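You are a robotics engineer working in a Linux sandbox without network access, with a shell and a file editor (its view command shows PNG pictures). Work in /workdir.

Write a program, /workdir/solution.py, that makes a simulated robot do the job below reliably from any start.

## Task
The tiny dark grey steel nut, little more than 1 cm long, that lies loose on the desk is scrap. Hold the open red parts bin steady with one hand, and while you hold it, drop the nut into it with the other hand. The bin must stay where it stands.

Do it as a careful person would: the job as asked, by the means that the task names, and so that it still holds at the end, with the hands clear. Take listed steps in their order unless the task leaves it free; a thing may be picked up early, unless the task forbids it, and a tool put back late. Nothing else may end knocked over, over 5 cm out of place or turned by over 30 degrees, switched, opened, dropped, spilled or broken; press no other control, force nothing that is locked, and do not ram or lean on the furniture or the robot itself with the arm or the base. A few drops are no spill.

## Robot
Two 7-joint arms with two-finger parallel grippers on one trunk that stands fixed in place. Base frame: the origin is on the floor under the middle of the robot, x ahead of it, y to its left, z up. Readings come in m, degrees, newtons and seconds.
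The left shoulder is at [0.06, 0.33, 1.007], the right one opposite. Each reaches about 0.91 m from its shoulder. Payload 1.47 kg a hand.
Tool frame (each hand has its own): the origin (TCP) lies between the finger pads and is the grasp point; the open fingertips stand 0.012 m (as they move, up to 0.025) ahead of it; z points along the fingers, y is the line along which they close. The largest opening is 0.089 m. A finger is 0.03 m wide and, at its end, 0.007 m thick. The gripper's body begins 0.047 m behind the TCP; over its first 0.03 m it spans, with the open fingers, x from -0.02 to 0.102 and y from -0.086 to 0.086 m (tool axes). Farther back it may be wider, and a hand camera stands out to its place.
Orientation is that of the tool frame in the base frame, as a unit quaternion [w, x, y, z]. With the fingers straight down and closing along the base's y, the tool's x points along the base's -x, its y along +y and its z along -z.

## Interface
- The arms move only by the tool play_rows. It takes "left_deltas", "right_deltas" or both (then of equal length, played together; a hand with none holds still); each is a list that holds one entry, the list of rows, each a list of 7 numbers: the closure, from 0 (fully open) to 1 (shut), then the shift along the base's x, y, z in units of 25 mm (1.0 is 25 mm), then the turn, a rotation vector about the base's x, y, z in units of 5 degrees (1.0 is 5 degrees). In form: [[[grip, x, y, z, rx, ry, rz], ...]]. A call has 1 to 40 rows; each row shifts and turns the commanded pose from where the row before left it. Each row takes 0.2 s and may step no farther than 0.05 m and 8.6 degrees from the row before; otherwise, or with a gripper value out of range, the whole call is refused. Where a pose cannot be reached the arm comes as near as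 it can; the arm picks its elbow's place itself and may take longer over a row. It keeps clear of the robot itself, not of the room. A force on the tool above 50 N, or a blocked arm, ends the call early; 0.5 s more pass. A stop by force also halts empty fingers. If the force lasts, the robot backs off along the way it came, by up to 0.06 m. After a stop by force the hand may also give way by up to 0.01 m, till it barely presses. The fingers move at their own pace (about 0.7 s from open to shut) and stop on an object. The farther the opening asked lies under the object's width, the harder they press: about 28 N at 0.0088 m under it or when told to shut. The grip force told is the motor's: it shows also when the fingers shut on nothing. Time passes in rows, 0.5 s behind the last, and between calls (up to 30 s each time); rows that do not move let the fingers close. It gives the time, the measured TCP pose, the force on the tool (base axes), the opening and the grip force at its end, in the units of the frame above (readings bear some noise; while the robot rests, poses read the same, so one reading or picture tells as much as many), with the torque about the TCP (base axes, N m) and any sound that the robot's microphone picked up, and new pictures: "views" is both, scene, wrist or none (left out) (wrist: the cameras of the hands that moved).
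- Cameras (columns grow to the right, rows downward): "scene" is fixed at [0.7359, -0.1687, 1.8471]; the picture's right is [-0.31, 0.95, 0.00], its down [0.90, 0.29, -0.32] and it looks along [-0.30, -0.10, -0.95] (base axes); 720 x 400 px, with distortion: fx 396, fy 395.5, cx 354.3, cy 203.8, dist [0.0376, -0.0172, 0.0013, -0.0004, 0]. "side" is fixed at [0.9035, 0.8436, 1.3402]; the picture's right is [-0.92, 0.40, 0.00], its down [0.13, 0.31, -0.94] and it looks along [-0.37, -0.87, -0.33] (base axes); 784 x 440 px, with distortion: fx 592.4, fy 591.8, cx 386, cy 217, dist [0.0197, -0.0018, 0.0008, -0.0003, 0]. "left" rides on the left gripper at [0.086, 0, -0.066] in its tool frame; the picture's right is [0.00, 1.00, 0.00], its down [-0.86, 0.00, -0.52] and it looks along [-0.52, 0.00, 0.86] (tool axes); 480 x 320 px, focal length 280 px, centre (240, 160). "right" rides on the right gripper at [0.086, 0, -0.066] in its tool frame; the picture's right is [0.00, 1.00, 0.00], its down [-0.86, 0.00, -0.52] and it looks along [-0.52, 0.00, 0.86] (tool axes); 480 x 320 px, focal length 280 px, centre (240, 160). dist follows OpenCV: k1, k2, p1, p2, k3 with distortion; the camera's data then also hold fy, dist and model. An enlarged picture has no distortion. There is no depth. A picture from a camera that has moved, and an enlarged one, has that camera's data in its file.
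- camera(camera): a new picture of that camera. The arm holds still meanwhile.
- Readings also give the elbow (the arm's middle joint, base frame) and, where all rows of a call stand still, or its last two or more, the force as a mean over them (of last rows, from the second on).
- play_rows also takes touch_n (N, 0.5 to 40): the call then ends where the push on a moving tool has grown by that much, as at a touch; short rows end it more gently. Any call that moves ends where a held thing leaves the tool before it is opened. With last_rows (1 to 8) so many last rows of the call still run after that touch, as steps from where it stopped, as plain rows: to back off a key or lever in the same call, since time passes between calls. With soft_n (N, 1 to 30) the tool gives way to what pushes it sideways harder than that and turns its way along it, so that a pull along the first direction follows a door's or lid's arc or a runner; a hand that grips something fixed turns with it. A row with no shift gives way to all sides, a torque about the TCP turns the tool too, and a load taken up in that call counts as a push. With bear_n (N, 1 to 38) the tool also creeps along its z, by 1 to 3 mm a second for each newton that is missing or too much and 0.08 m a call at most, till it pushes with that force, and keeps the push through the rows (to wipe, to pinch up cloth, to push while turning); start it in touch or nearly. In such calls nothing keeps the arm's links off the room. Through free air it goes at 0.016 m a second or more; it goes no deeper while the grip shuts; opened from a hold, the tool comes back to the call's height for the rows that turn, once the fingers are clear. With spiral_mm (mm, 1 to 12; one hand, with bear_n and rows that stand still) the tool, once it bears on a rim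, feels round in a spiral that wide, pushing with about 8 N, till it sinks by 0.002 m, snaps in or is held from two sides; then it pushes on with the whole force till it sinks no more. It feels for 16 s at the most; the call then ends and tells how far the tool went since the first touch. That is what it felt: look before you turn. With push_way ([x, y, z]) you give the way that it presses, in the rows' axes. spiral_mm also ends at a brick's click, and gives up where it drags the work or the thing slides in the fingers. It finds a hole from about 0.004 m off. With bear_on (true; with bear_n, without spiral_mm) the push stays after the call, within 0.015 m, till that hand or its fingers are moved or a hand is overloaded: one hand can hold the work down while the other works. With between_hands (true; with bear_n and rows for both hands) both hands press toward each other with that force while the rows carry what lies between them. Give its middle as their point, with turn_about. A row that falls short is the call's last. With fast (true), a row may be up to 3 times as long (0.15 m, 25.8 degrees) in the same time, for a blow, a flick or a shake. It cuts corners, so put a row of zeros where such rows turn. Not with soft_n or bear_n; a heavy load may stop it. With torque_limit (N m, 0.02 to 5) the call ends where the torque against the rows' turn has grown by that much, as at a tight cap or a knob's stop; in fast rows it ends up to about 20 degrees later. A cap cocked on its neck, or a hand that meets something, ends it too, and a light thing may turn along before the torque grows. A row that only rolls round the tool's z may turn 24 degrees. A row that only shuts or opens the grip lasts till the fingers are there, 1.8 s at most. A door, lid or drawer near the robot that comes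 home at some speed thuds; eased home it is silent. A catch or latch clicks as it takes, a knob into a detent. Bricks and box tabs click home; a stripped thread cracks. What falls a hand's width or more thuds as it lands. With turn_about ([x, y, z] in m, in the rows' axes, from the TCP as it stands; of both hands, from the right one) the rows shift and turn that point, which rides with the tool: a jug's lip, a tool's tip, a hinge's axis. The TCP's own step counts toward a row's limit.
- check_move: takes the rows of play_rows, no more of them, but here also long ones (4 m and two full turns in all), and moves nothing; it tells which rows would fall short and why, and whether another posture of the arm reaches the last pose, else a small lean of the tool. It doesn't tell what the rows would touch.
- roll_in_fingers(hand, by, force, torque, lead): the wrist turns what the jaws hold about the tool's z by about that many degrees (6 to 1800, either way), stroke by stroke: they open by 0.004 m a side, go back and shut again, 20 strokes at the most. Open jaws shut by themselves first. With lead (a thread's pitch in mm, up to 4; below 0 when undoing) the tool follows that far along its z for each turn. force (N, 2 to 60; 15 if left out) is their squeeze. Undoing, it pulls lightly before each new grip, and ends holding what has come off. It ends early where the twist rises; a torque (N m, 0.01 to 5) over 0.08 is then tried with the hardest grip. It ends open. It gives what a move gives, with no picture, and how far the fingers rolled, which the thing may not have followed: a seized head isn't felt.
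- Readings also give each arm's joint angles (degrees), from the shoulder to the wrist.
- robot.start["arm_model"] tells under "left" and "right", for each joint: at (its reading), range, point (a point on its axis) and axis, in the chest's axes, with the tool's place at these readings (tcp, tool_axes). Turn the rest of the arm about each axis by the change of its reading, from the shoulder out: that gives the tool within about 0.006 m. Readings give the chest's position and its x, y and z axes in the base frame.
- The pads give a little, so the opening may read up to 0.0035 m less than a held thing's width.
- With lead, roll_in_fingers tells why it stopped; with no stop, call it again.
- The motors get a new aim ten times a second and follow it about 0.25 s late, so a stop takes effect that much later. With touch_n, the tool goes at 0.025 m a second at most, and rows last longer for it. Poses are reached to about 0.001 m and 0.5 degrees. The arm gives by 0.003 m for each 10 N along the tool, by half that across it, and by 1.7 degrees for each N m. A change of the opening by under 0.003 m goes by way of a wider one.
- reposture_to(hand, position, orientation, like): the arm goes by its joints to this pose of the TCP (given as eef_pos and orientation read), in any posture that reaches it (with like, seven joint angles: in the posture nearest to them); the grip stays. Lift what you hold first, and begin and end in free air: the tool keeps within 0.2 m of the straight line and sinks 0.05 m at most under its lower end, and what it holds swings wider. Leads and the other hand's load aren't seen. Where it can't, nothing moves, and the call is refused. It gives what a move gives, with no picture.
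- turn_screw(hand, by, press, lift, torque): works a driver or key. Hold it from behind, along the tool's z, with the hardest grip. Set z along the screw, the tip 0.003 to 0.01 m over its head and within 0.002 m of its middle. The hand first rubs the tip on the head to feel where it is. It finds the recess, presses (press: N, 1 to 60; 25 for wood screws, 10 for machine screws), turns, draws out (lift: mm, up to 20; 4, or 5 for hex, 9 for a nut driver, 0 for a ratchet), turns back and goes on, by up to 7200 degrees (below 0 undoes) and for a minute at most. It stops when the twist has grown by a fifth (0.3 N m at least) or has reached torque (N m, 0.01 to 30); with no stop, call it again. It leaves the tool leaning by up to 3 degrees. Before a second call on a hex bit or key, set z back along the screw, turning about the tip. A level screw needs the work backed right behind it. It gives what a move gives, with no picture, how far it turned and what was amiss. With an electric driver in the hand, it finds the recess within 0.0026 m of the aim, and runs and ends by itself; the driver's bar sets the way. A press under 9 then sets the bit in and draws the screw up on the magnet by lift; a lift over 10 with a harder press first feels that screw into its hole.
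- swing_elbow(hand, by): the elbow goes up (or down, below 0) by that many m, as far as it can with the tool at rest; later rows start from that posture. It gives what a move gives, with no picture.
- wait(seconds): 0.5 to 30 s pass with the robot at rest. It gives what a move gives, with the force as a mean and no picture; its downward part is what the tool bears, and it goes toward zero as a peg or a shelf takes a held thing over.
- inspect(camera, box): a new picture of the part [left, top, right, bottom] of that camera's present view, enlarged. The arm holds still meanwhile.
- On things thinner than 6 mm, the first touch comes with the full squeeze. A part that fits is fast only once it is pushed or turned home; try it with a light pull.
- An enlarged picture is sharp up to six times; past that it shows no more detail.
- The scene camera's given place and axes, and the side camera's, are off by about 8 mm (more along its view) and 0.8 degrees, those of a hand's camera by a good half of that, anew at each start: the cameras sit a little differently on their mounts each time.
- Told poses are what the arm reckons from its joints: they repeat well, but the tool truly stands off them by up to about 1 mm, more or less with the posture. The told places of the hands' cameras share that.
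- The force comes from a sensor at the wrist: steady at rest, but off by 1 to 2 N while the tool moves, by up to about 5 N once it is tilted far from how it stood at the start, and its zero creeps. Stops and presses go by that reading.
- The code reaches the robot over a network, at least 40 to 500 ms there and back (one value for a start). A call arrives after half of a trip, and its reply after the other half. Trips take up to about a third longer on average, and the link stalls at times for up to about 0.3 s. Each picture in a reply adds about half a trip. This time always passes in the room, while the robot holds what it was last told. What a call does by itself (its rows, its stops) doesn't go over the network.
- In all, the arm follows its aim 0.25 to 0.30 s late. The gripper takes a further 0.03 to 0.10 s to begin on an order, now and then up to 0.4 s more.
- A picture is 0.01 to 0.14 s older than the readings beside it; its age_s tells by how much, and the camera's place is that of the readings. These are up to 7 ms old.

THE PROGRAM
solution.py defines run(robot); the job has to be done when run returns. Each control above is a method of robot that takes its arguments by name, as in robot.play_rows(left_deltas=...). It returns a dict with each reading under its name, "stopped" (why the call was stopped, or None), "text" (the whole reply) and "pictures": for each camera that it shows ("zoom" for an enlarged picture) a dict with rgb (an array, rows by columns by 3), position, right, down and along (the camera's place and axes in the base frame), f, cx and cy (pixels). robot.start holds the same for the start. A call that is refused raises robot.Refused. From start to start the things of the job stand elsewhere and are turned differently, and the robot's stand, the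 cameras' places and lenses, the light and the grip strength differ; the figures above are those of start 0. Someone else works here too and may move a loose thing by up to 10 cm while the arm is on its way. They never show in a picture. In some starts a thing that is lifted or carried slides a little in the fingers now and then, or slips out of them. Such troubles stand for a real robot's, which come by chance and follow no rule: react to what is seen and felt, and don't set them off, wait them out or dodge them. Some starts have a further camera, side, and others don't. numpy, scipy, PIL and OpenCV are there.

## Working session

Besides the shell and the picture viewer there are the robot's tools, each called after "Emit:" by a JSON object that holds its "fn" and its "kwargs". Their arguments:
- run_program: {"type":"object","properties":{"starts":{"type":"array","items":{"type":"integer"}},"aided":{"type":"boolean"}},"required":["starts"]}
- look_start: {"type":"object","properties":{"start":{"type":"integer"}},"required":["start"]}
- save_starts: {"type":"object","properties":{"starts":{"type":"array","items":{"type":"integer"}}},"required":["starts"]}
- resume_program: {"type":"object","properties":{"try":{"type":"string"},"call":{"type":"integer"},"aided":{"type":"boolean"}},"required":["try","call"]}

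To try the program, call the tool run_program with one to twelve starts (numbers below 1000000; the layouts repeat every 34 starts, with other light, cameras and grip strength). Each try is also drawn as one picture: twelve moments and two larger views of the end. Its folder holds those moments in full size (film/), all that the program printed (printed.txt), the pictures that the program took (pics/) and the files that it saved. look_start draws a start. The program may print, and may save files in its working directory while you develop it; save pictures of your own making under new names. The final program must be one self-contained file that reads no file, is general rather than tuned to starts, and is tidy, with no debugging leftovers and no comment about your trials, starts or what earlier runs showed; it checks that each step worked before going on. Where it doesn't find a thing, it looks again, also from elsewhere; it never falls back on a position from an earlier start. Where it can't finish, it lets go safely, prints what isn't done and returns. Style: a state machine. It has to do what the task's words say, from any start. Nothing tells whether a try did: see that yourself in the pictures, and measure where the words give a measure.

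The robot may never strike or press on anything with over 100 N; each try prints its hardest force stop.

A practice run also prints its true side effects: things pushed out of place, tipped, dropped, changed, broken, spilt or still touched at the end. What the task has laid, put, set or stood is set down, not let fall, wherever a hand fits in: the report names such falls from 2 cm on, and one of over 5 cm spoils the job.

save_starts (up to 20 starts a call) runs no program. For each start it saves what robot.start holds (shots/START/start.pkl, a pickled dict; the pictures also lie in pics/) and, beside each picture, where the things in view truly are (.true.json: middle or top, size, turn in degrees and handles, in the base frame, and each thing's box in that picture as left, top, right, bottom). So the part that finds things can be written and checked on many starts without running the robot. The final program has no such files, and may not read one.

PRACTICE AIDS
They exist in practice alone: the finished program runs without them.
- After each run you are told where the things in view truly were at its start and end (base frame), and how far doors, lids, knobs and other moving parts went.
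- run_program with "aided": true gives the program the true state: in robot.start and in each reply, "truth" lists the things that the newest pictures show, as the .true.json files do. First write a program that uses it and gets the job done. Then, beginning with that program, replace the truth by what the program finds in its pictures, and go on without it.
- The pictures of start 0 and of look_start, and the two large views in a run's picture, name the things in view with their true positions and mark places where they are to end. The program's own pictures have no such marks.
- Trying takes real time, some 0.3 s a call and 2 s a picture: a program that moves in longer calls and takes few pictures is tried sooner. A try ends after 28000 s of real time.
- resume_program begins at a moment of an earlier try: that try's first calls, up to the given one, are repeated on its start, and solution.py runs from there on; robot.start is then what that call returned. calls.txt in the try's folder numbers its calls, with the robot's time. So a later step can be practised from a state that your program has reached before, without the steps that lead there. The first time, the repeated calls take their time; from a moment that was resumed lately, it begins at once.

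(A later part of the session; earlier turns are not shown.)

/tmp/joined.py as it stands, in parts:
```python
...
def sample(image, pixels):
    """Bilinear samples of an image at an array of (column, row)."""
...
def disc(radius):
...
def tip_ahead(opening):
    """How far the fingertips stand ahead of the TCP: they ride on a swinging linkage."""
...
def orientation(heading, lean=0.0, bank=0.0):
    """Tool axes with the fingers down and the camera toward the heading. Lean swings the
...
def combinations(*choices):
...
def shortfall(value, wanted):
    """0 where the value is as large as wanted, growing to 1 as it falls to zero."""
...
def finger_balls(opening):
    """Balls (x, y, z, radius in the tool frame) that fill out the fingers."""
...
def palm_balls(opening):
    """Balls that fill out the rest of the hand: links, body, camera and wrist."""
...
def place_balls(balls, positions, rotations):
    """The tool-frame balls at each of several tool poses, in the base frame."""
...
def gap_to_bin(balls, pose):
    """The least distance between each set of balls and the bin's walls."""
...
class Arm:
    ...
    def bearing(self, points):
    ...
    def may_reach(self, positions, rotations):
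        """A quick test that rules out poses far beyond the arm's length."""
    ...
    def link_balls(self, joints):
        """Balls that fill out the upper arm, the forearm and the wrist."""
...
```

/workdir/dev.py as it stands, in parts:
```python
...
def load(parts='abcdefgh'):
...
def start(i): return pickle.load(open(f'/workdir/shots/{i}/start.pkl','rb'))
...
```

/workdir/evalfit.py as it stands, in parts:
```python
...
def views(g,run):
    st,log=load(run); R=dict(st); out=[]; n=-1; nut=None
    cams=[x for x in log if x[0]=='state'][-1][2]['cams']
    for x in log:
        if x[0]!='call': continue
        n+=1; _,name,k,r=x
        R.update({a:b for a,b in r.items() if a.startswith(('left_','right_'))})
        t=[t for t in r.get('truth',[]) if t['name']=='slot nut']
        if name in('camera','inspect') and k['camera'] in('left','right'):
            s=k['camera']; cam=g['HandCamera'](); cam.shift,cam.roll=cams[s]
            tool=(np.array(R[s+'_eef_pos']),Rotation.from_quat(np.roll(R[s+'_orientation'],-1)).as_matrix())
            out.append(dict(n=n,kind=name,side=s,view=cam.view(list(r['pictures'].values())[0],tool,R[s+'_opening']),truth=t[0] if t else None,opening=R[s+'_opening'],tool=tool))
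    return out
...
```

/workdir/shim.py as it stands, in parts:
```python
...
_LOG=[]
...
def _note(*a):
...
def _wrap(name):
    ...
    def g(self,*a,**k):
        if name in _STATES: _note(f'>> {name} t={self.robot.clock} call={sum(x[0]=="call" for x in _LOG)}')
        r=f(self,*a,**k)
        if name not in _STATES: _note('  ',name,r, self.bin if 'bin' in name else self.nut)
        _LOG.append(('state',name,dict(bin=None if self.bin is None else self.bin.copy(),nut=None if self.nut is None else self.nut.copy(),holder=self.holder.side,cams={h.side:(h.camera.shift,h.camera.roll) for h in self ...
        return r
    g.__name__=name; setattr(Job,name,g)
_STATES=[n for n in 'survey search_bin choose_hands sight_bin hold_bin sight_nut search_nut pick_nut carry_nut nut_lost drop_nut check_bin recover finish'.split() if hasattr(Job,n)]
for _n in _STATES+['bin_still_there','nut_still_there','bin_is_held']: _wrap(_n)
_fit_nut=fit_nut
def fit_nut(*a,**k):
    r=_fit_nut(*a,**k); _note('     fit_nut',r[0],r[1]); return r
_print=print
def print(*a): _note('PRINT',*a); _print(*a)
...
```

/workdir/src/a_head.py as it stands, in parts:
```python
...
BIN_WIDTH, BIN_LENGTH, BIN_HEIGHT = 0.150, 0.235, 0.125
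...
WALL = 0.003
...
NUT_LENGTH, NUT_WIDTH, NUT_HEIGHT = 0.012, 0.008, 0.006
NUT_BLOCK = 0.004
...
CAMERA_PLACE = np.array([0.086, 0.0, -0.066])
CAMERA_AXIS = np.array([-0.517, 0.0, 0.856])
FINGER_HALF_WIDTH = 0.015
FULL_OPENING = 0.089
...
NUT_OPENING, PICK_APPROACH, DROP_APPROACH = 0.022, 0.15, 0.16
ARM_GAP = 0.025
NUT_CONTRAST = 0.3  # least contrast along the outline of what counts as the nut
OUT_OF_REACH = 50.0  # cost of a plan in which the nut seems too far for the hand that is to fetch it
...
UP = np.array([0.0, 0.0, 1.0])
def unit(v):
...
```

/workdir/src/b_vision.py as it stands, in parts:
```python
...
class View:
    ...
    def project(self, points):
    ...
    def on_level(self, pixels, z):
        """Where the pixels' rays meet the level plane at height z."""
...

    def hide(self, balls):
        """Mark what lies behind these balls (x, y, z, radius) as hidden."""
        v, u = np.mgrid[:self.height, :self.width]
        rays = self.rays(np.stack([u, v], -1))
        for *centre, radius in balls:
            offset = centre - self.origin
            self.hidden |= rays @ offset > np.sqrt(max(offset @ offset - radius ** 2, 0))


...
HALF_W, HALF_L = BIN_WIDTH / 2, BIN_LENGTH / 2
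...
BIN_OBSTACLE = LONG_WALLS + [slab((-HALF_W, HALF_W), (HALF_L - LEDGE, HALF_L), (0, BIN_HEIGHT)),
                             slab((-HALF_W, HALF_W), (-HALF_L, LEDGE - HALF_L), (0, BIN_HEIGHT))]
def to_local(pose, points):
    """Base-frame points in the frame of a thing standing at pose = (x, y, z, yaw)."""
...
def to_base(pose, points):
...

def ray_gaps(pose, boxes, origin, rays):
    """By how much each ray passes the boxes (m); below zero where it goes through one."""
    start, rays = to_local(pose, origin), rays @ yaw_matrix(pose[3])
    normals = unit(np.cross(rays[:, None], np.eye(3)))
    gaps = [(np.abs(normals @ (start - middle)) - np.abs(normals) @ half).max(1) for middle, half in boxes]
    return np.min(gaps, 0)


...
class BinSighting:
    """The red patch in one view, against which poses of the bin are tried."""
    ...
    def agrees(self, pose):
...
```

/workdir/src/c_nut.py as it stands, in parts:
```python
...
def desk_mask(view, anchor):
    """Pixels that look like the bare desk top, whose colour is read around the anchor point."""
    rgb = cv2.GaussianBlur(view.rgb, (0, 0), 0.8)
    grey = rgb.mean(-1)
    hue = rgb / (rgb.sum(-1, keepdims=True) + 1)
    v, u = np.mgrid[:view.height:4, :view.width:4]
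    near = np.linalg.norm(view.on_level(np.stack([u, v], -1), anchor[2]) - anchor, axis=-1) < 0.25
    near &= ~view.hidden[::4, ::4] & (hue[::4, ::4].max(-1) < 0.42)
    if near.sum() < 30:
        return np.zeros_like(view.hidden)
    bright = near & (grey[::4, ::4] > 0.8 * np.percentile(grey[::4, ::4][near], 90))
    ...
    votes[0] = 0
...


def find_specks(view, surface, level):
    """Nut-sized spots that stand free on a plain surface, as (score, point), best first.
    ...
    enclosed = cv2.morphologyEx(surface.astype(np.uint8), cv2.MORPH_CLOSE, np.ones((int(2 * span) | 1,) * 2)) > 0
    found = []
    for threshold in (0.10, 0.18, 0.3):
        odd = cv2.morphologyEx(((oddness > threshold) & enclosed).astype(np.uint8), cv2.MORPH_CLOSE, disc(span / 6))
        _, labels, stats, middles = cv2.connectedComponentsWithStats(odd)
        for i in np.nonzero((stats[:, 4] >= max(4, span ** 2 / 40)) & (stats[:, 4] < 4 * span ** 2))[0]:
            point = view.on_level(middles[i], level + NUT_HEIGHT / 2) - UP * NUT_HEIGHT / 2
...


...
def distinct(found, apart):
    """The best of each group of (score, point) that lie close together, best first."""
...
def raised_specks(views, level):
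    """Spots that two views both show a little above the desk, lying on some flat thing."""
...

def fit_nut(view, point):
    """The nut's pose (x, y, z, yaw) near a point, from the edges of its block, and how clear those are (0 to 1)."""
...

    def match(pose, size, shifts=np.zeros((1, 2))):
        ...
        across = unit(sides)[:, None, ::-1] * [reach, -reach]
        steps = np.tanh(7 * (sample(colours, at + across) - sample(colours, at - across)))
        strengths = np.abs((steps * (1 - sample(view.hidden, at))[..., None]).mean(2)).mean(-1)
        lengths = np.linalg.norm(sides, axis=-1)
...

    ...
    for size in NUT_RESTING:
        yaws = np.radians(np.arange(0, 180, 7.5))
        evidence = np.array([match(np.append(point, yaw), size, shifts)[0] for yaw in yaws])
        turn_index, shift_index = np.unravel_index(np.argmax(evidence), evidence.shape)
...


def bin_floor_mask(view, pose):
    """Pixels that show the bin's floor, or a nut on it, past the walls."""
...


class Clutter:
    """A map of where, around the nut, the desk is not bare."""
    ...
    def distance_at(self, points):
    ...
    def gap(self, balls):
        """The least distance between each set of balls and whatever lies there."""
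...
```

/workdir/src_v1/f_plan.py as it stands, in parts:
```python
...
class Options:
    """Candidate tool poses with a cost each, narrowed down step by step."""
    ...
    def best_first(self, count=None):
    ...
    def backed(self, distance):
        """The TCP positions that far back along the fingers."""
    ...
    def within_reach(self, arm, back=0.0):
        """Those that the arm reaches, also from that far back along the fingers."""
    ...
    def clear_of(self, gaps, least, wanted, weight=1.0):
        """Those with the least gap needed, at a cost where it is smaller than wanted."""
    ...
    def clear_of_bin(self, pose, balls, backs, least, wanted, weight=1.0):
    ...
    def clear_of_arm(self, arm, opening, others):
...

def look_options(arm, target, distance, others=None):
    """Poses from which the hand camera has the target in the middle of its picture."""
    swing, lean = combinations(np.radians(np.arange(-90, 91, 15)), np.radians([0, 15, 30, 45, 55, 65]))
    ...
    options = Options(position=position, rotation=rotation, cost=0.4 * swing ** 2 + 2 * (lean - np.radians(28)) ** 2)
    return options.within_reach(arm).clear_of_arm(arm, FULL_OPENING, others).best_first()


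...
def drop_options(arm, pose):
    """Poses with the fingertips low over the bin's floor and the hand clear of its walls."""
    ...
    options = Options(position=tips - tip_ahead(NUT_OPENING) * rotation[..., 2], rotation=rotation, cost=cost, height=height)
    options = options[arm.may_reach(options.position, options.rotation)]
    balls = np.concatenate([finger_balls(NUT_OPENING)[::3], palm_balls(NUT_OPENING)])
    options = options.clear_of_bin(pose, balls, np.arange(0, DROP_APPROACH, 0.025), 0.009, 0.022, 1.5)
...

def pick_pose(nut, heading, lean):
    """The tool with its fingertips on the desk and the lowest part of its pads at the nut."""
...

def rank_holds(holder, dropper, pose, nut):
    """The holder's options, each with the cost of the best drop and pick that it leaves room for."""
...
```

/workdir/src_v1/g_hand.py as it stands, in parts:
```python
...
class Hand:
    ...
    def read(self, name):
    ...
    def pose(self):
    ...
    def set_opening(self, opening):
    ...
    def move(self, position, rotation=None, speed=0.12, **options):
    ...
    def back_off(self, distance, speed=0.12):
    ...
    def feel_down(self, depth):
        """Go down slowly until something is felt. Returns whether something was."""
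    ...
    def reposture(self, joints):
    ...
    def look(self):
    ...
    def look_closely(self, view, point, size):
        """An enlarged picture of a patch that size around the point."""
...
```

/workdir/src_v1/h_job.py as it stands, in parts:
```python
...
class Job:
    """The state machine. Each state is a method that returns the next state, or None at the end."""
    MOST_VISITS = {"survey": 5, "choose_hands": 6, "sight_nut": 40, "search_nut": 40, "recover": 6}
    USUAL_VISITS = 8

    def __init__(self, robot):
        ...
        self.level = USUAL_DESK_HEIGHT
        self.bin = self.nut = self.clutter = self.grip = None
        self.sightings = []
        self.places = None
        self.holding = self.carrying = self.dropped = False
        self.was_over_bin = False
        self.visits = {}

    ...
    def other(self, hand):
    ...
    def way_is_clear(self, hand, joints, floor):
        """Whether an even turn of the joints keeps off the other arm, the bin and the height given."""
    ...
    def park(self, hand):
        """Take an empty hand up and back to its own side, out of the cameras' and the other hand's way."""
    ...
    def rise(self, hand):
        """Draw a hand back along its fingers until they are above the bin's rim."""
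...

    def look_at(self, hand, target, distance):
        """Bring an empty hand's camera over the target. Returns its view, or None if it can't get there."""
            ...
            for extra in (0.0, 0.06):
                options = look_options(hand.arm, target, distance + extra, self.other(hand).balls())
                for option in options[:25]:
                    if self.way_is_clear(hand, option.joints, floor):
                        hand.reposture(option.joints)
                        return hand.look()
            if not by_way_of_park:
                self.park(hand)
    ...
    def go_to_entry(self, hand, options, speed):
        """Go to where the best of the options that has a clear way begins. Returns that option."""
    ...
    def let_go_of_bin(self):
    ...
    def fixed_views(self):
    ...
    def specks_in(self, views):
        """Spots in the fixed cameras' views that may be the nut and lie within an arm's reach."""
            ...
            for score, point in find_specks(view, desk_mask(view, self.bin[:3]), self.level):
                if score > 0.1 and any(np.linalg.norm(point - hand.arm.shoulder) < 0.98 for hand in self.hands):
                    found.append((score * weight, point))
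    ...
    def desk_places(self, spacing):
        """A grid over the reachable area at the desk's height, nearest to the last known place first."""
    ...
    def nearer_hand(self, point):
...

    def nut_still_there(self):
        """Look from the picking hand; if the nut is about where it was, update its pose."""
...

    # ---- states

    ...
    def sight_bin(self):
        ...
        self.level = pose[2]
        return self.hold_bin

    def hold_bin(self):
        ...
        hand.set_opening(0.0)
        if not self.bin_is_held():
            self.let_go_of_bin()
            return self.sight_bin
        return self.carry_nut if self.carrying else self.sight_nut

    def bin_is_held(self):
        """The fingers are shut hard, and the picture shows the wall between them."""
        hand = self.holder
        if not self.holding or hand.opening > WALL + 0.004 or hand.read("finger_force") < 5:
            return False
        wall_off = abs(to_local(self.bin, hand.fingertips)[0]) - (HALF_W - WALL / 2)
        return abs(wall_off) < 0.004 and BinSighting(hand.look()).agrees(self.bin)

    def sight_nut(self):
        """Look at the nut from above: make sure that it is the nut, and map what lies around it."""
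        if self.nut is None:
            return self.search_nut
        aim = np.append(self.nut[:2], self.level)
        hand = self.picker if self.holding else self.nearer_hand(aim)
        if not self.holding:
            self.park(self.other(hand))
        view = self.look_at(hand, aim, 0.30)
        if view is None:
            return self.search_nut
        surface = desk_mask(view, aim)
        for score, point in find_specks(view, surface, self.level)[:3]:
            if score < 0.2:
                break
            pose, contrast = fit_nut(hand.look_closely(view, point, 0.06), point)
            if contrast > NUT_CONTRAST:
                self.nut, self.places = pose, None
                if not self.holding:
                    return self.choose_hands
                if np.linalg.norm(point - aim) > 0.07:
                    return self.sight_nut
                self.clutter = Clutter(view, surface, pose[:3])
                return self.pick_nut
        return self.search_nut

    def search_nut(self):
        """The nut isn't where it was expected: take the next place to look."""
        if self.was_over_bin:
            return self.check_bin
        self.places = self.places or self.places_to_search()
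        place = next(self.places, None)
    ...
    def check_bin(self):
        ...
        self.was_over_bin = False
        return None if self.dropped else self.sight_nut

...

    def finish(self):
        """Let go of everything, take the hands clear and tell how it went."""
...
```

View /workdir/pics/a.png

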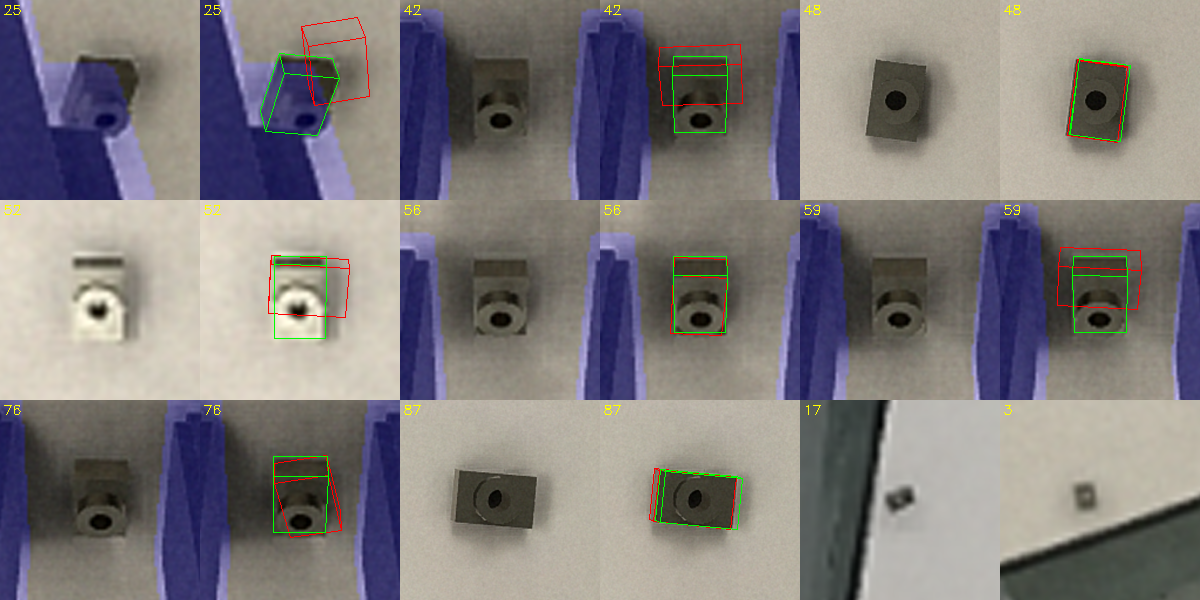

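```bash
cd /workdir && python3 - <<'E'
s=open('src/c_nut.py').read()
s=s.replace('''    found = []
    for threshold in (0.10, 0.18, 0.3):
        odd = cv2.morphologyEx(((oddness > threshold) & enclosed).astype(np.uint8), cv2.MORPH_CLOSE, disc(span / 6))
        _, labels, stats, middles = cv2.connectedComponentsWithStats(odd)
''','''    masks = [((oddness > threshold) & enclosed).astype(np.uint8) for threshold in (0.10, 0.18, 0.3)]
    found = []
    for mask in masks + [cv2.morphologyEx(masks[0], cv2.MORPH_CLOSE, disc(span / 6))]:
        _, labels, stats, middles = cv2.connectedComponentsWithStats(mask)
''')
s=s.replace('''        steps = np.tanh(7 * (sample(colours, at + across) - sample(colours, at - across)))
''','''        near, far = (sample(colours, at + k * across) - sample(colours, at - k * across) for k in (1, 3))
        steps = np.tanh(10 * (near - far / 3))  # an even slope, as of a soft shadow, counts for nothing
''')
s=s.replace("def fit_nut(view, point):","def fit_nut(view, point, yaws=np.radians(np.arange(0, 180, 7.5))):").replace("        yaws = np.radians(np.arange(0, 180, 7.5))\n","")
open('src/c_nut.py','w').write(s)
E
cat > t_fit.py <<'E'
import dev,time,json,sys
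from evalfit import *
g=dev.load('abcde')
for d in views(g,'005'):
    t=d['truth']; v=d['view']
    if d['side']!='right' or t is None or d['n']>100: continue
    p=np.array([*t['centre'][:2],0.7491])
    t0=time.time(); pose,c=g['fit_nut'](v,p+[0.002,-0.002,0]); t1=time.time()-t0
    _,c0=g['fit_nut'](v,p+[0.018,0.005,0])
    sp=g['find_specks'](v,g['desk_mask'](v,p),0.7491)
    print(d['n'],d['kind'][0],np.round((pose[:2]-p[:2])*1000,1),round(np.degrees(g['wrap'](pose[3]-np.radians(t['yaw']),np.pi))),round(c,2),round(c0,2),[(round(s,2),int(1000*np.linalg.norm(q-p))) for s,q in sp[:1]],end=' | ')
E
cat > t_speck.py <<'E'
import dev,json,numpy as np
g=dev.load('abc')
L=json.load(open('layouts.json'))
for cam in('scene','side'):
  o=[]
  for i in range(40):
    v=g['View'](dev.start(i)['pictures'][cam]); n=np.array(L[str(i%34)]['nut']); b=np.array(L[str(i%34)]['bin'])
    sp=g['find_specks'](v,g['desk_mask'](v,b[:3]),.75)
    ok=[np.linalg.norm(q[:2]-n[:2])<(0.06 if cam=='scene' else .1) for s,q in sp]
    if not sp or not ok[0] or sp[0][0]<0.8 or (len(sp)>1 and sp[1][0]>0.5): o.append(f"{i}:"+','.join(f"{s:.2f}{'*' if k else ''}" for (s,q),k in zip(sp[:2],ok)))
  print(cam,' '.join(o))
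E
python3 t_fit.py; echo; python3 t_speck.py
```

```text
18 c [-0.2  0.2] 2 0.99 0.03 [(0.99, 0)] | 19 i [-0.2  0.4] -1 0.82 0.05 [(0.65, 1)] | 23 c [-0.5  0.3] 4 0.7 0.08 [(0.71, 2)] | 25 c [ 1.2 -0.8] 4 0.3 0.21 [(0.86, 23)] | 30 c [0.1 0.9] -3 1.0 0.1 [(1.0, 0)] | 31 i [-0.   0.2] 0 0.88 0.03 [(0.69, 0)] | 35 c [0.3 1. ] 3 0.56 0.14 [(0.57, 3)] | 37 c [-0.1  0.3] -3 0.71 0.09 [(0.95, 1)] | 39 c [ 3.6 -1.4] 88 0.66 0.12 [] | 42 c [ 4.5 -1.6] 87 0.28 0.02 [(0.13, 20)] | 47 c [0.  0.3] 5 0.99 0.07 [(0.98, 0)] | 48 i [0.1 0.9] -1 0.63 0.06 [(0.6, 0)] | 52 c [-0.2  1.2] 4 0.55 0.08 [(0.81, 4)] | 54 c [-0.2  0.2] -3 0.54 0.05 [(0.94, 2)] | 56 c [-0.4  0.3] -3 0.59 0.24 [] | 59 c [ 4.9 -1.5] 86 0.45 0.01 [(0.17, 21)] | 64 c [0.2 0.7] 1 0.98 0.07 [(0.96, 0)] | 65 i [0.8 0.5] 0 0.75 0.04 [(0.59, 0)] | 69 c [-0.1  1.2] 3 0.68 0.06 [(0.7, 3)] | 71 c [-0.3  0. ] 1 0.57 0.04 [(0.9, 2)] | 73 c [-0.   0.1] -3 0.54 0.12 [] | 76 c [ 4.4 -0.9] 88 0.45 0.15 [(0.23, 24)] | 86 c [0.  0.9] -1 1.0 0.06 [(0.98, 1)] | 87 i [0.  0.8] 0 0.89 0.02 [(0.83, 0)] | 91 c [ 1.1 -0. ] -2 0.94 0.05 [(0.98, 1)] | 93 c [0.8 0.8] 1 0.67 0.06 [(0.95, 2)] | 95 c [0.8 0.9] -2 0.77 0.0 [(0.27, 1)] | 98 c [0.9 1. ] 0 0.73 0.03 [(0.59, 22)] | 
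scene 3:0.83*,0.64 17:0.46*,0.30 21:0.96*,0.63 28:0.78* 34:0.98*,0.70 37:0.79*,0.11
side 0:0.43*,0.26 3:0.30*,0.27* 4: 5:0.39,0.35 10:0.54,0.28 13:0.95*,0.55 16:0.22,0.13 17:0.28*,0.23* 20:0.38*,0.35 21:0.30,0.20 25:0.69*,0.25 26:0.44*,0.22 27:0.26,0.21 29:0.23,0.14 34:0.57,0.39* 37:0.37*,0.20*
```

```bash
cd /workdir && python3 - <<'E'
s=open('src/c_nut.py').read()
a=s.index('def bin_floor_mask'); b=s.index('class Clutter')
s=s[:a]+'''def specks_in_bin(view, pose):
    """Nut-sized spots on the part of the bin's floor that the view shows."""
    rim = np.abs(to_local(pose, view.on_level(view.pixels(), pose[2] + BIN_HEIGHT)))
    inside = (rim[..., 0] < HALF_W - WALL) & (rim[..., 1] < HALF_L - WALL) & ~view.hidden
    return [(score, point) for score, point in find_specks(view, inside, pose[2] + WALL) if over_bin(pose, point)]


'''+s[b:]
s=s.replace('''    v, u = np.mgrid[:view.height:4, :view.width:4]
    near = np.linalg.norm(view.on_level(np.stack([u, v], -1), anchor[2]) - anchor, axis=-1) < 0.25
''','''    near = np.linalg.norm(view.on_level(view.pixels()[::4, ::4], anchor[2]) - anchor, axis=-1) < 0.25
''')
open('src/c_nut.py','w').write(s)
s=open('src/b_vision.py').read()
s=s.replace('''    def hide(self, balls):''','''    def pixels(self):
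        return np.stack(np.meshgrid(np.arange(self.width), np.arange(self.height)), -1)

    def hide(self, balls):''').replace('''        v, u = np.mgrid[:self.height, :self.width]
        rays = self.rays(np.stack([u, v], -1))
''','''        rays = self.rays(self.pixels())
''')
s=s.replace('''def ray_gaps(''','''def over_bin(pose, points, margin=0.0):
    return (np.abs(to_local(pose, points)[..., :2]) < (HALF_W + margin, HALF_L + margin)).all(-1)


def ray_gaps(''')
open('src/b_vision.py','w').write(s)

s=open('src/f_plan.py').read()
s=s.replace('''def look_options(arm, target, distance, others=None):
    """Poses from which the hand camera has the target in the middle of its picture."""''','''def look_options(arm, target, distance, others, past=None):
    """Poses from which the hand camera has the target in the middle of its picture, past the walls of that bin."""''')
s=s.replace('''    return options.within_reach(arm).clear_of_arm(arm, FULL_OPENING, others).best_first()
''','''    if past is not None:
        options.cost += 0.6 * shortfall(ray_gaps(past, BIN_OBSTACLE, target, rotation @ CAMERA_AXIS) + 0.02, 0.04)
    return options.within_reach(arm).clear_of_arm(arm, FULL_OPENING, others).best_first()
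''')
s=s.replace('''    options = options[arm.may_reach(options.position, options.rotation)]
    balls = np''','''    options = options[arm.may_reach(options.position, options.rotation) & over_bin(pose, tips - DROP_APPROACH * rotation[..., 2], -0.015)]
    balls = np''')
a=s.index('def pick_pose'); b=s.index('def rank_holds')
s=s[:a]+'''def pick_pose(nut, heading, lean, slide):
    """The tool with its fingertips on the desk and the lowest part of its pads at the nut,
    or that far past it toward the heading."""
    rotation = orientation(heading, lean)
    slope = np.maximum(np.tan(np.abs(lean)), 1e-6)
    side = np.where(lean < 0, -1.0, 1.0)
    inset = side * (np.minimum(NUT_BLOCK / slope, 2 * FINGER_HALF_WIDTH) - NUT_BLOCK * slope) / 2 - slide
    corner = np.stack(np.broadcast_arrays(-side * FINGER_HALF_WIDTH, 0.0, tip_ahead(NUT_OPENING)), -1)
    forward = np.stack(np.broadcast_arrays(np.cos(heading), np.sin(heading), 0.0), -1)
    return nut[:3] - inset[..., None] * forward - (rotation @ corner[..., None])[..., 0], rotation


def pick_options(arm, nut, pose, clutter=None, others=None):
    """Grips of the nut: square to it, centred and upright where reach and room allow."""
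    skew, lean, slide = combinations(np.radians(np.arange(0, 360, 5)), PICK_LEANS, (-0.011, 0, 0.011))
    pinch = np.column_stack([nut[3] + skew, lean, slide])
    cost = (2.5 * np.sin(2 * skew) ** 2 + 0.4 * np.sin(skew) ** 2 + 2.5 * lean ** 2 + 0.5 * (lean != 0) + 0.8 * (slide != 0)
            + 0.15 * np.abs(wrap(nut[3] + skew - arm.bearing(nut))))
    position, rotation = pick_pose(nut, *pinch.T)
    options = Options(position=position, rotation=rotation, cost=cost, pinch=pinch)[(slide == 0) | (lean == 0)]
    balls = np.concatenate([finger_balls(NUT_OPENING), palm_balls(NUT_OPENING)])
    options = options.clear_of_bin(pose, balls, np.arange(0, PICK_APPROACH, 0.025), 0.003, 0.025, 3.0)
    if clutter is not None and len(options):
        gaps = [clutter.gap(place_balls(balls, options.backed(back), options.rotation)) for back in (0.0, 0.02)]
        options.cost += 6 * shortfall(np.min(gaps, 0) + 0.004, 0.016)
        for spot in (options.position + options.rotation @ CAMERA_PLACE, options.backed(PICK_APPROACH)):
            options.cost += 0.5 * shortfall(clutter.distance_at(spot), 0.02)
    options = options.within_reach(arm, PICK_APPROACH)
    if len(options):
        options = options.clear_of(gap_to_bin(arm.link_balls(options.joints), pose), 0.005, 0.03)
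    return options.clear_of_arm(arm, NUT_OPENING, others).best_first()


'''+s[b:]
open('src/f_plan.py','w').write(s)
s=open('src/a_head.py').read()
s=s.replace("NUT_CONTRAST = 0.3  # least contrast along the outline of what counts as the nut","PICK_LEANS = np.radians([-30, -24, -15, 0, 8, 15, 22, 29, 35, 40, 44, 48, 52, 56])\nNUT_CLEARNESS = 0.4  # how clear the edges of what counts as the nut are at the least")
open('src/a_head.py','w').write(s)

s=open('src/h_job.py').read()
s=s.replace('''    MOST_VISITS = {"survey": 5, "choose_hands": 6, "sight_nut": 40, "search_nut": 40, "recover": 6}
    USUAL_VISITS = 8
''','''    MOST_VISITS = {"survey": 5, "sight_nut": 60, "search_nut": 60}
    USUAL_VISITS = 14
''')
s=s.replace('''        self.bin = self.nut = self.clutter = self.grip = None
        self.sightings = []
        self.places = None
        self.holding = self.carrying = self.dropped = False
        self.was_over_bin = False
''','''        self.bin = self.nut = self.clutter = self.grip = self.pinch = self.fell_at = None
        self.sightings, self.places, self.failed_headings = [], [], []
        self.search_round = 0
        self.holding = self.carrying = self.done = False
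''')
s=s.replace('''                options = look_options(hand.arm, target, distance + extra, self.other(hand).balls())
                for option in options[:25]:
                    if self.way_is_clear(hand, option.joints, floor):
                        hand.reposture(option.joints)
                        return hand.look()
''','''                others = self.other(hand).balls()
                for option in look_options(hand.arm, target, distance + extra, others, past)[:25]:
                    if self.way_is_clear(hand, option.joints, floor):
                        hand.reposture(option.joints)
                        return hand.look()
''').replace("def look_at(self, hand, target, distance):","def look_at(self, hand, target, distance, past=None):")
s=s.replace("if score > 0.1 and any(","if any(")
a=s.index('    def nut_still_there'); b=s.index('    # ---- states')
s=s[:a]+'''    def bin_is_held(self):
        hand = self.holder
        return self.holding and 0.3 * WALL < hand.opening < 2 * WALL and hand.read("finger_force") > 5

    def nut_is_held(self):
        return NUT_BLOCK - 0.0015 < self.picker.opening < np.hypot(NUT_LENGTH, NUT_WIDTH) + 0.002

    def spot_nut(self, hand, aim):
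        """Look down at a place, from a second side if need be. Returns the nut's pose or None, and the view."""
        views = []
        for aside in (0.0, 0.08):
            view = self.look_at(hand, aim + aside * hand.pose[1][:, 1] * [1, 1, 0], 0.30, self.bin)
            if view is None:
                continue
            view.hide(self.other(hand).balls())
            views.append(view)
            specks = find_specks(view, desk_mask(view, aim), self.level)[:3]
            if self.fell_at is not None:
                specks += specks_in_bin(view, self.bin)[:3]
                if len(views) == 2:
                    specks += [(score, point) for score, point in raised_specks(views, self.level)
                               if np.linalg.norm(point - self.fell_at) < 0.15 and not over_bin(self.bin, point)][:3]
            for _, point in distinct(specks, 0.01):
                pose, clearness = fit_nut(hand.look_closely(view, point, 0.06), point)
                if clearness > NUT_CLEARNESS:
                    return pose, view
        return None, None

    def nut_still_there(self):
        """Look from the picking hand; if the nut is about where it was, update its pose."""
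        view, point = self.picker.look(), self.nut[:3]
        if not view.inside(view.project(point), 10):
            return False
        pose, clearness = fit_nut(self.picker.look_closely(view, point, 0.04), point, self.nut[3] + np.radians([-8, 0, 8]))
        if clearness > 0.75 * NUT_CLEARNESS:
            self.nut = pose
        return self.nut is pose

'''+s[b:]
a=s.index('        if not self.bin_is_held():\n            self.let_go_of_bin()\n            return self.sight_bin\n        return self.carry_nut if'); b=s.index('    def finish')
s=s[:a]+'''        if not self.bin_is_held() or not BinSighting(hand.look()).agrees(self.bin):
            self.let_go_of_bin()
            return self.sight_bin
        return self.carry_nut if self.carrying else self.sight_nut

    def sight_nut(self):
        """Look at the nut from above: make sure that it is the nut, and map what lies around it."""
        if self.nut is None:
            return self.search_nut
        aim = np.append(self.nut[:2], self.level)
        hand = self.picker if self.holding else self.nearer_hand(aim)
        if not self.holding:
            self.park(self.other(hand))
        pose, view = self.spot_nut(hand, aim)
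        if pose is None:
            return self.search_nut
        self.nut, self.places, self.search_round = pose, [], 0
        if over_bin(self.bin, pose[:3]):
            self.done = True
            return None
        if not self.holding:
            return self.choose_hands
        if np.linalg.norm(pose[:2] - aim[:2]) > 0.10:
            return self.sight_nut
        self.clutter = Clutter(view, desk_mask(view, aim), pose[:3]) if pose[2] < self.level + 0.004 else None
        return self.approach_nut

    def search_nut(self):
        """The nut isn't where it was expected: take the next place to look."""
        if not self.places:
            return self.widen_search
        self.nut = np.append(self.places.pop(0), 0.0)
        return self.sight_nut

    def widen_search(self):
        """List places to look: first what the fixed cameras show; then, with both arms
        out of the way, also the bin's inside and the whole desk."""
        self.search_round += 1
        if self.search_round > 3:
            print("The nut was not found.")
            return None
        self.park(self.picker)
        if self.search_round == 1:
            self.places = self.specks_in(self.fixed_views())[:2]
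            return self.search_nut
        self.let_go_of_bin()
        self.park(self.holder)
        if self.fell_at is not None:
            self.places = [to_base(self.bin, [0, along, 0]) for along in (-0.05, 0.05)] + [self.fell_at]
        self.places += self.specks_in(self.fixed_views())[:3] + list(self.desk_places(0.25))
        return self.search_nut

    def approach_nut(self):
        """Bring the parted fingers close over the nut, looking at each stage."""
        hand = self.picker
        options = pick_options(hand.arm, self.nut, self.bin, self.clutter, self.holder.balls())
        for heading in self.failed_headings:
            options.cost += 0.5 * (np.abs(wrap(options.pinch[:, 0] - heading)) < 0.4)
        hand.set_opening(NUT_OPENING)
        option = self.go_to_entry(hand, options.best_first(), 0.18)
        if option is None:
            self.let_go_of_bin()
            self.park(self.holder)
            return self.choose_hands
        self.pinch = option.pinch
        self.failed_headings.append(option.pinch[0])
        by_feel = len(self.failed_headings) % 3 == 0
        if not self.nut_still_there() and not by_feel:
            return self.sight_nut
        position, rotation = pick_pose(self.nut, *self.pinch)
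        hand.move(position - 0.03 * rotation[:, 2] + 0.01 * UP, rotation)
        return self.grip_nut if self.nut_still_there() or by_feel else self.sight_nut

    def grip_nut(self):
        """Go down around the nut until the fingertips touch what it lies on, shut them and lift."""
        hand = self.picker
        position, rotation = pick_pose(self.nut, *self.pinch)
        hand.move(position + 0.010 * UP, rotation, speed=0.025, touch_n=4.0)
        if not hand.feel_down(0.02):
            return self.sight_nut
        hand.set_opening(0.0)
        if not self.nut_is_held():
            hand.set_opening(NUT_OPENING)
            return self.sight_nut
        self.carrying, self.failed_headings = True, []
        hand.move(hand.pose[0] + 0.01 * UP, speed=0.03)
        hand.back_off(PICK_APPROACH - 0.01, speed=0.10)
        return self.carry_nut

    def carry_nut(self):
        """Take the nut over the held bin and lower it toward the floor."""
        hand = self.picker
        if not self.nut_is_held():
            return self.nut_lost
        options = drop_options(hand.arm, self.bin).clear_of_arm(hand.arm, NUT_OPENING, self.holder.balls())
        if len(options):
            options.cost += 0.25 * np.abs(options.entry - hand.joints).max(1)
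        option = self.go_to_entry(hand, options.best_first(), 0.15) if self.bin_is_held() else None
        if option is None:
            self.let_go_of_bin()
            return self.sight_bin
        if not self.nut_is_held():
            return self.nut_lost
        hand.move(option.backed(DROP_APPROACH - 0.01), option.rotation)
        hand.move(option.position, option.rotation, speed=0.025, touch_n=6.0)
        return self.drop_nut

    def drop_nut(self):
        """Let the nut go, if the other hand still has the bin. The next state looks for it in there."""
        hand = self.picker
        if not self.bin_is_held():
            self.rise(hand)
            return self.carry_nut
        hand.set_opening(NUT_OPENING)
        self.expect_nut_below(hand.fingertips)
        return self.sight_nut

    def nut_lost(self):
        """The nut has left the fingers, somewhat before the place where that was noticed."""
        print("The nut slipped out of the fingers.")
        way_back = (self.nut[:3] - self.picker.fingertips) * [1, 1, 0]
        self.expect_nut_below(self.picker.fingertips + unit(way_back) * min(0.05, np.linalg.norm(way_back)))
        return self.sight_nut

    def expect_nut_below(self, point):
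        self.carrying = False
        self.fell_at = np.append(point[:2], self.level)
        self.nut = np.append(self.fell_at, 0.0)

    def recover(self):
        """After a move that went wrong: get clear, then go on from what is still true."""
        if self.carrying and not self.nut_is_held():
            return self.nut_lost
        self.rise(self.picker)
        if not self.holding:
            self.rise(self.holder)
            return self.survey
        return self.carry_nut if self.carrying else self.sight_nut

    def put_nut_back(self):
        """Set a nut that is still in the fingers down where it was taken from."""
        hand = self.picker
        if self.carrying and self.nut_is_held():
            self.rise(hand)
            option = self.go_to_entry(hand, pick_options(hand.arm, self.nut, self.bin, self.clutter), 0.15)
            if option is not None:
                hand.move(option.position + 0.015 * UP, option.rotation)
                hand.feel_down(0.025)
                hand.set_opening(NUT_OPENING)
                self.carrying = False

'''+s[b:]
s=s.replace("if self.dropped else","if self.done else")
open('src/h_job.py','w').write(s)
s=open('shim.py').read()
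s=s.replace("pick_nut carry_nut","widen_search approach_nut grip_nut carry_nut")
s=s.replace("r=_fit_nut(*a,**k); _note('     fit_nut',r[0],r[1]); return r","r=_fit_nut(*a,**k); _note('     fit_nut',r[0],r[1]); _LOG.append(('fit',a[1].copy(),r)); return r")
s=s.replace("holder=self.holder.side,","holder=self.holder.side,pinch=self.pinch,grip=self.grip,")
open('shim.py','w').write(s)
E
./build.sh dbg
cat > rep.py <<'E'
"""one line per run: states, errors against the truth"""
import sys,glob,re
from loglib import *
from scipy.spatial.transform import Rotation
ab=dict(survey='sv',search_bin='SB',choose_hands='ch',sight_bin='sb',hold_bin='hb',sight_nut='sn',search_nut='SN',widen_search='WS',approach_nut='an',grip_nut='gn',carry_nut='cn',drop_nut='dn',nut_lost='LOST',recover='REC',finish='F')
def wrap(a,p): return (a+p/2)%p-p/2
for d in sorted(glob.glob('/workdir/runs/*')):
    k=int(d.split('/')[-1][:3])
    if not int(sys.argv[1])<=k<=int(sys.argv[2] if len(sys.argv)>2 else 999): continue
    try: st,log=load(d.split('/')[-1])
    except Exception as e: print(d,'no log'); continue
    out=[];T={};R=dict(st);t=0
    for x in log:
        if x[0]=='call':
            r=x[3]; R.update(r); t=r.get('clock',t)
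            for q in r.get('truth',[]): T[q['name']]=q
            if r.get('stopped') and 'force' in r['stopped'] and cur!='grip_nut': out.append('!touch')
        elif x[0]=='refused': out.append('!refused')
        elif x[0]=='note' and x[1].startswith('>>'): cur=x[1].split()[1]; out.append(ab[cur])
        elif x[0]=='note' and 'Traceback' in x[1]: out.append('TRACEBACK')
        elif x[0]=='fit':
            p,c=x[2]; q=T.get('slot nut'); e='' if q is None else f"/{np.linalg.norm(p[:2]-q['centre'][:2])*1000:.0f}/{abs(wrap(np.degrees(p[3])-q['yaw'],180)):.0f}"+(f"T{q['tilt']}" if q['tilt'] else '')
            out.append(f'({c:.2f}{e})')
        elif x[0]=='state':
            S=x[2]; pk='right' if S['holder']=='left' else 'left'
            if x[1]=='hold_bin' and 'reject bin' in T:
                q=T['reject bin']; out.append(f"[{S['holder'][0]} {np.linalg.norm(S['bin'][:2]-q['centre'][:2])*1000:.0f}mm z{(S['bin'][2]-.75)*1000:+.0f} {wrap(np.degrees(S['bin'][3])-q['yaw'],360):.0f}d]")
            if x[1]=='grip_nut': out.append(f"[l{np.degrees(S['pinch'][1]):.0f} o{R[pk+'_opening']*1000:.1f}]")
    print(d.split('/')[-1],f't={t:.0f}',' '.join(out).replace(' (','(').replace(' [','['))
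E
```

```text
1413 solution.py
```

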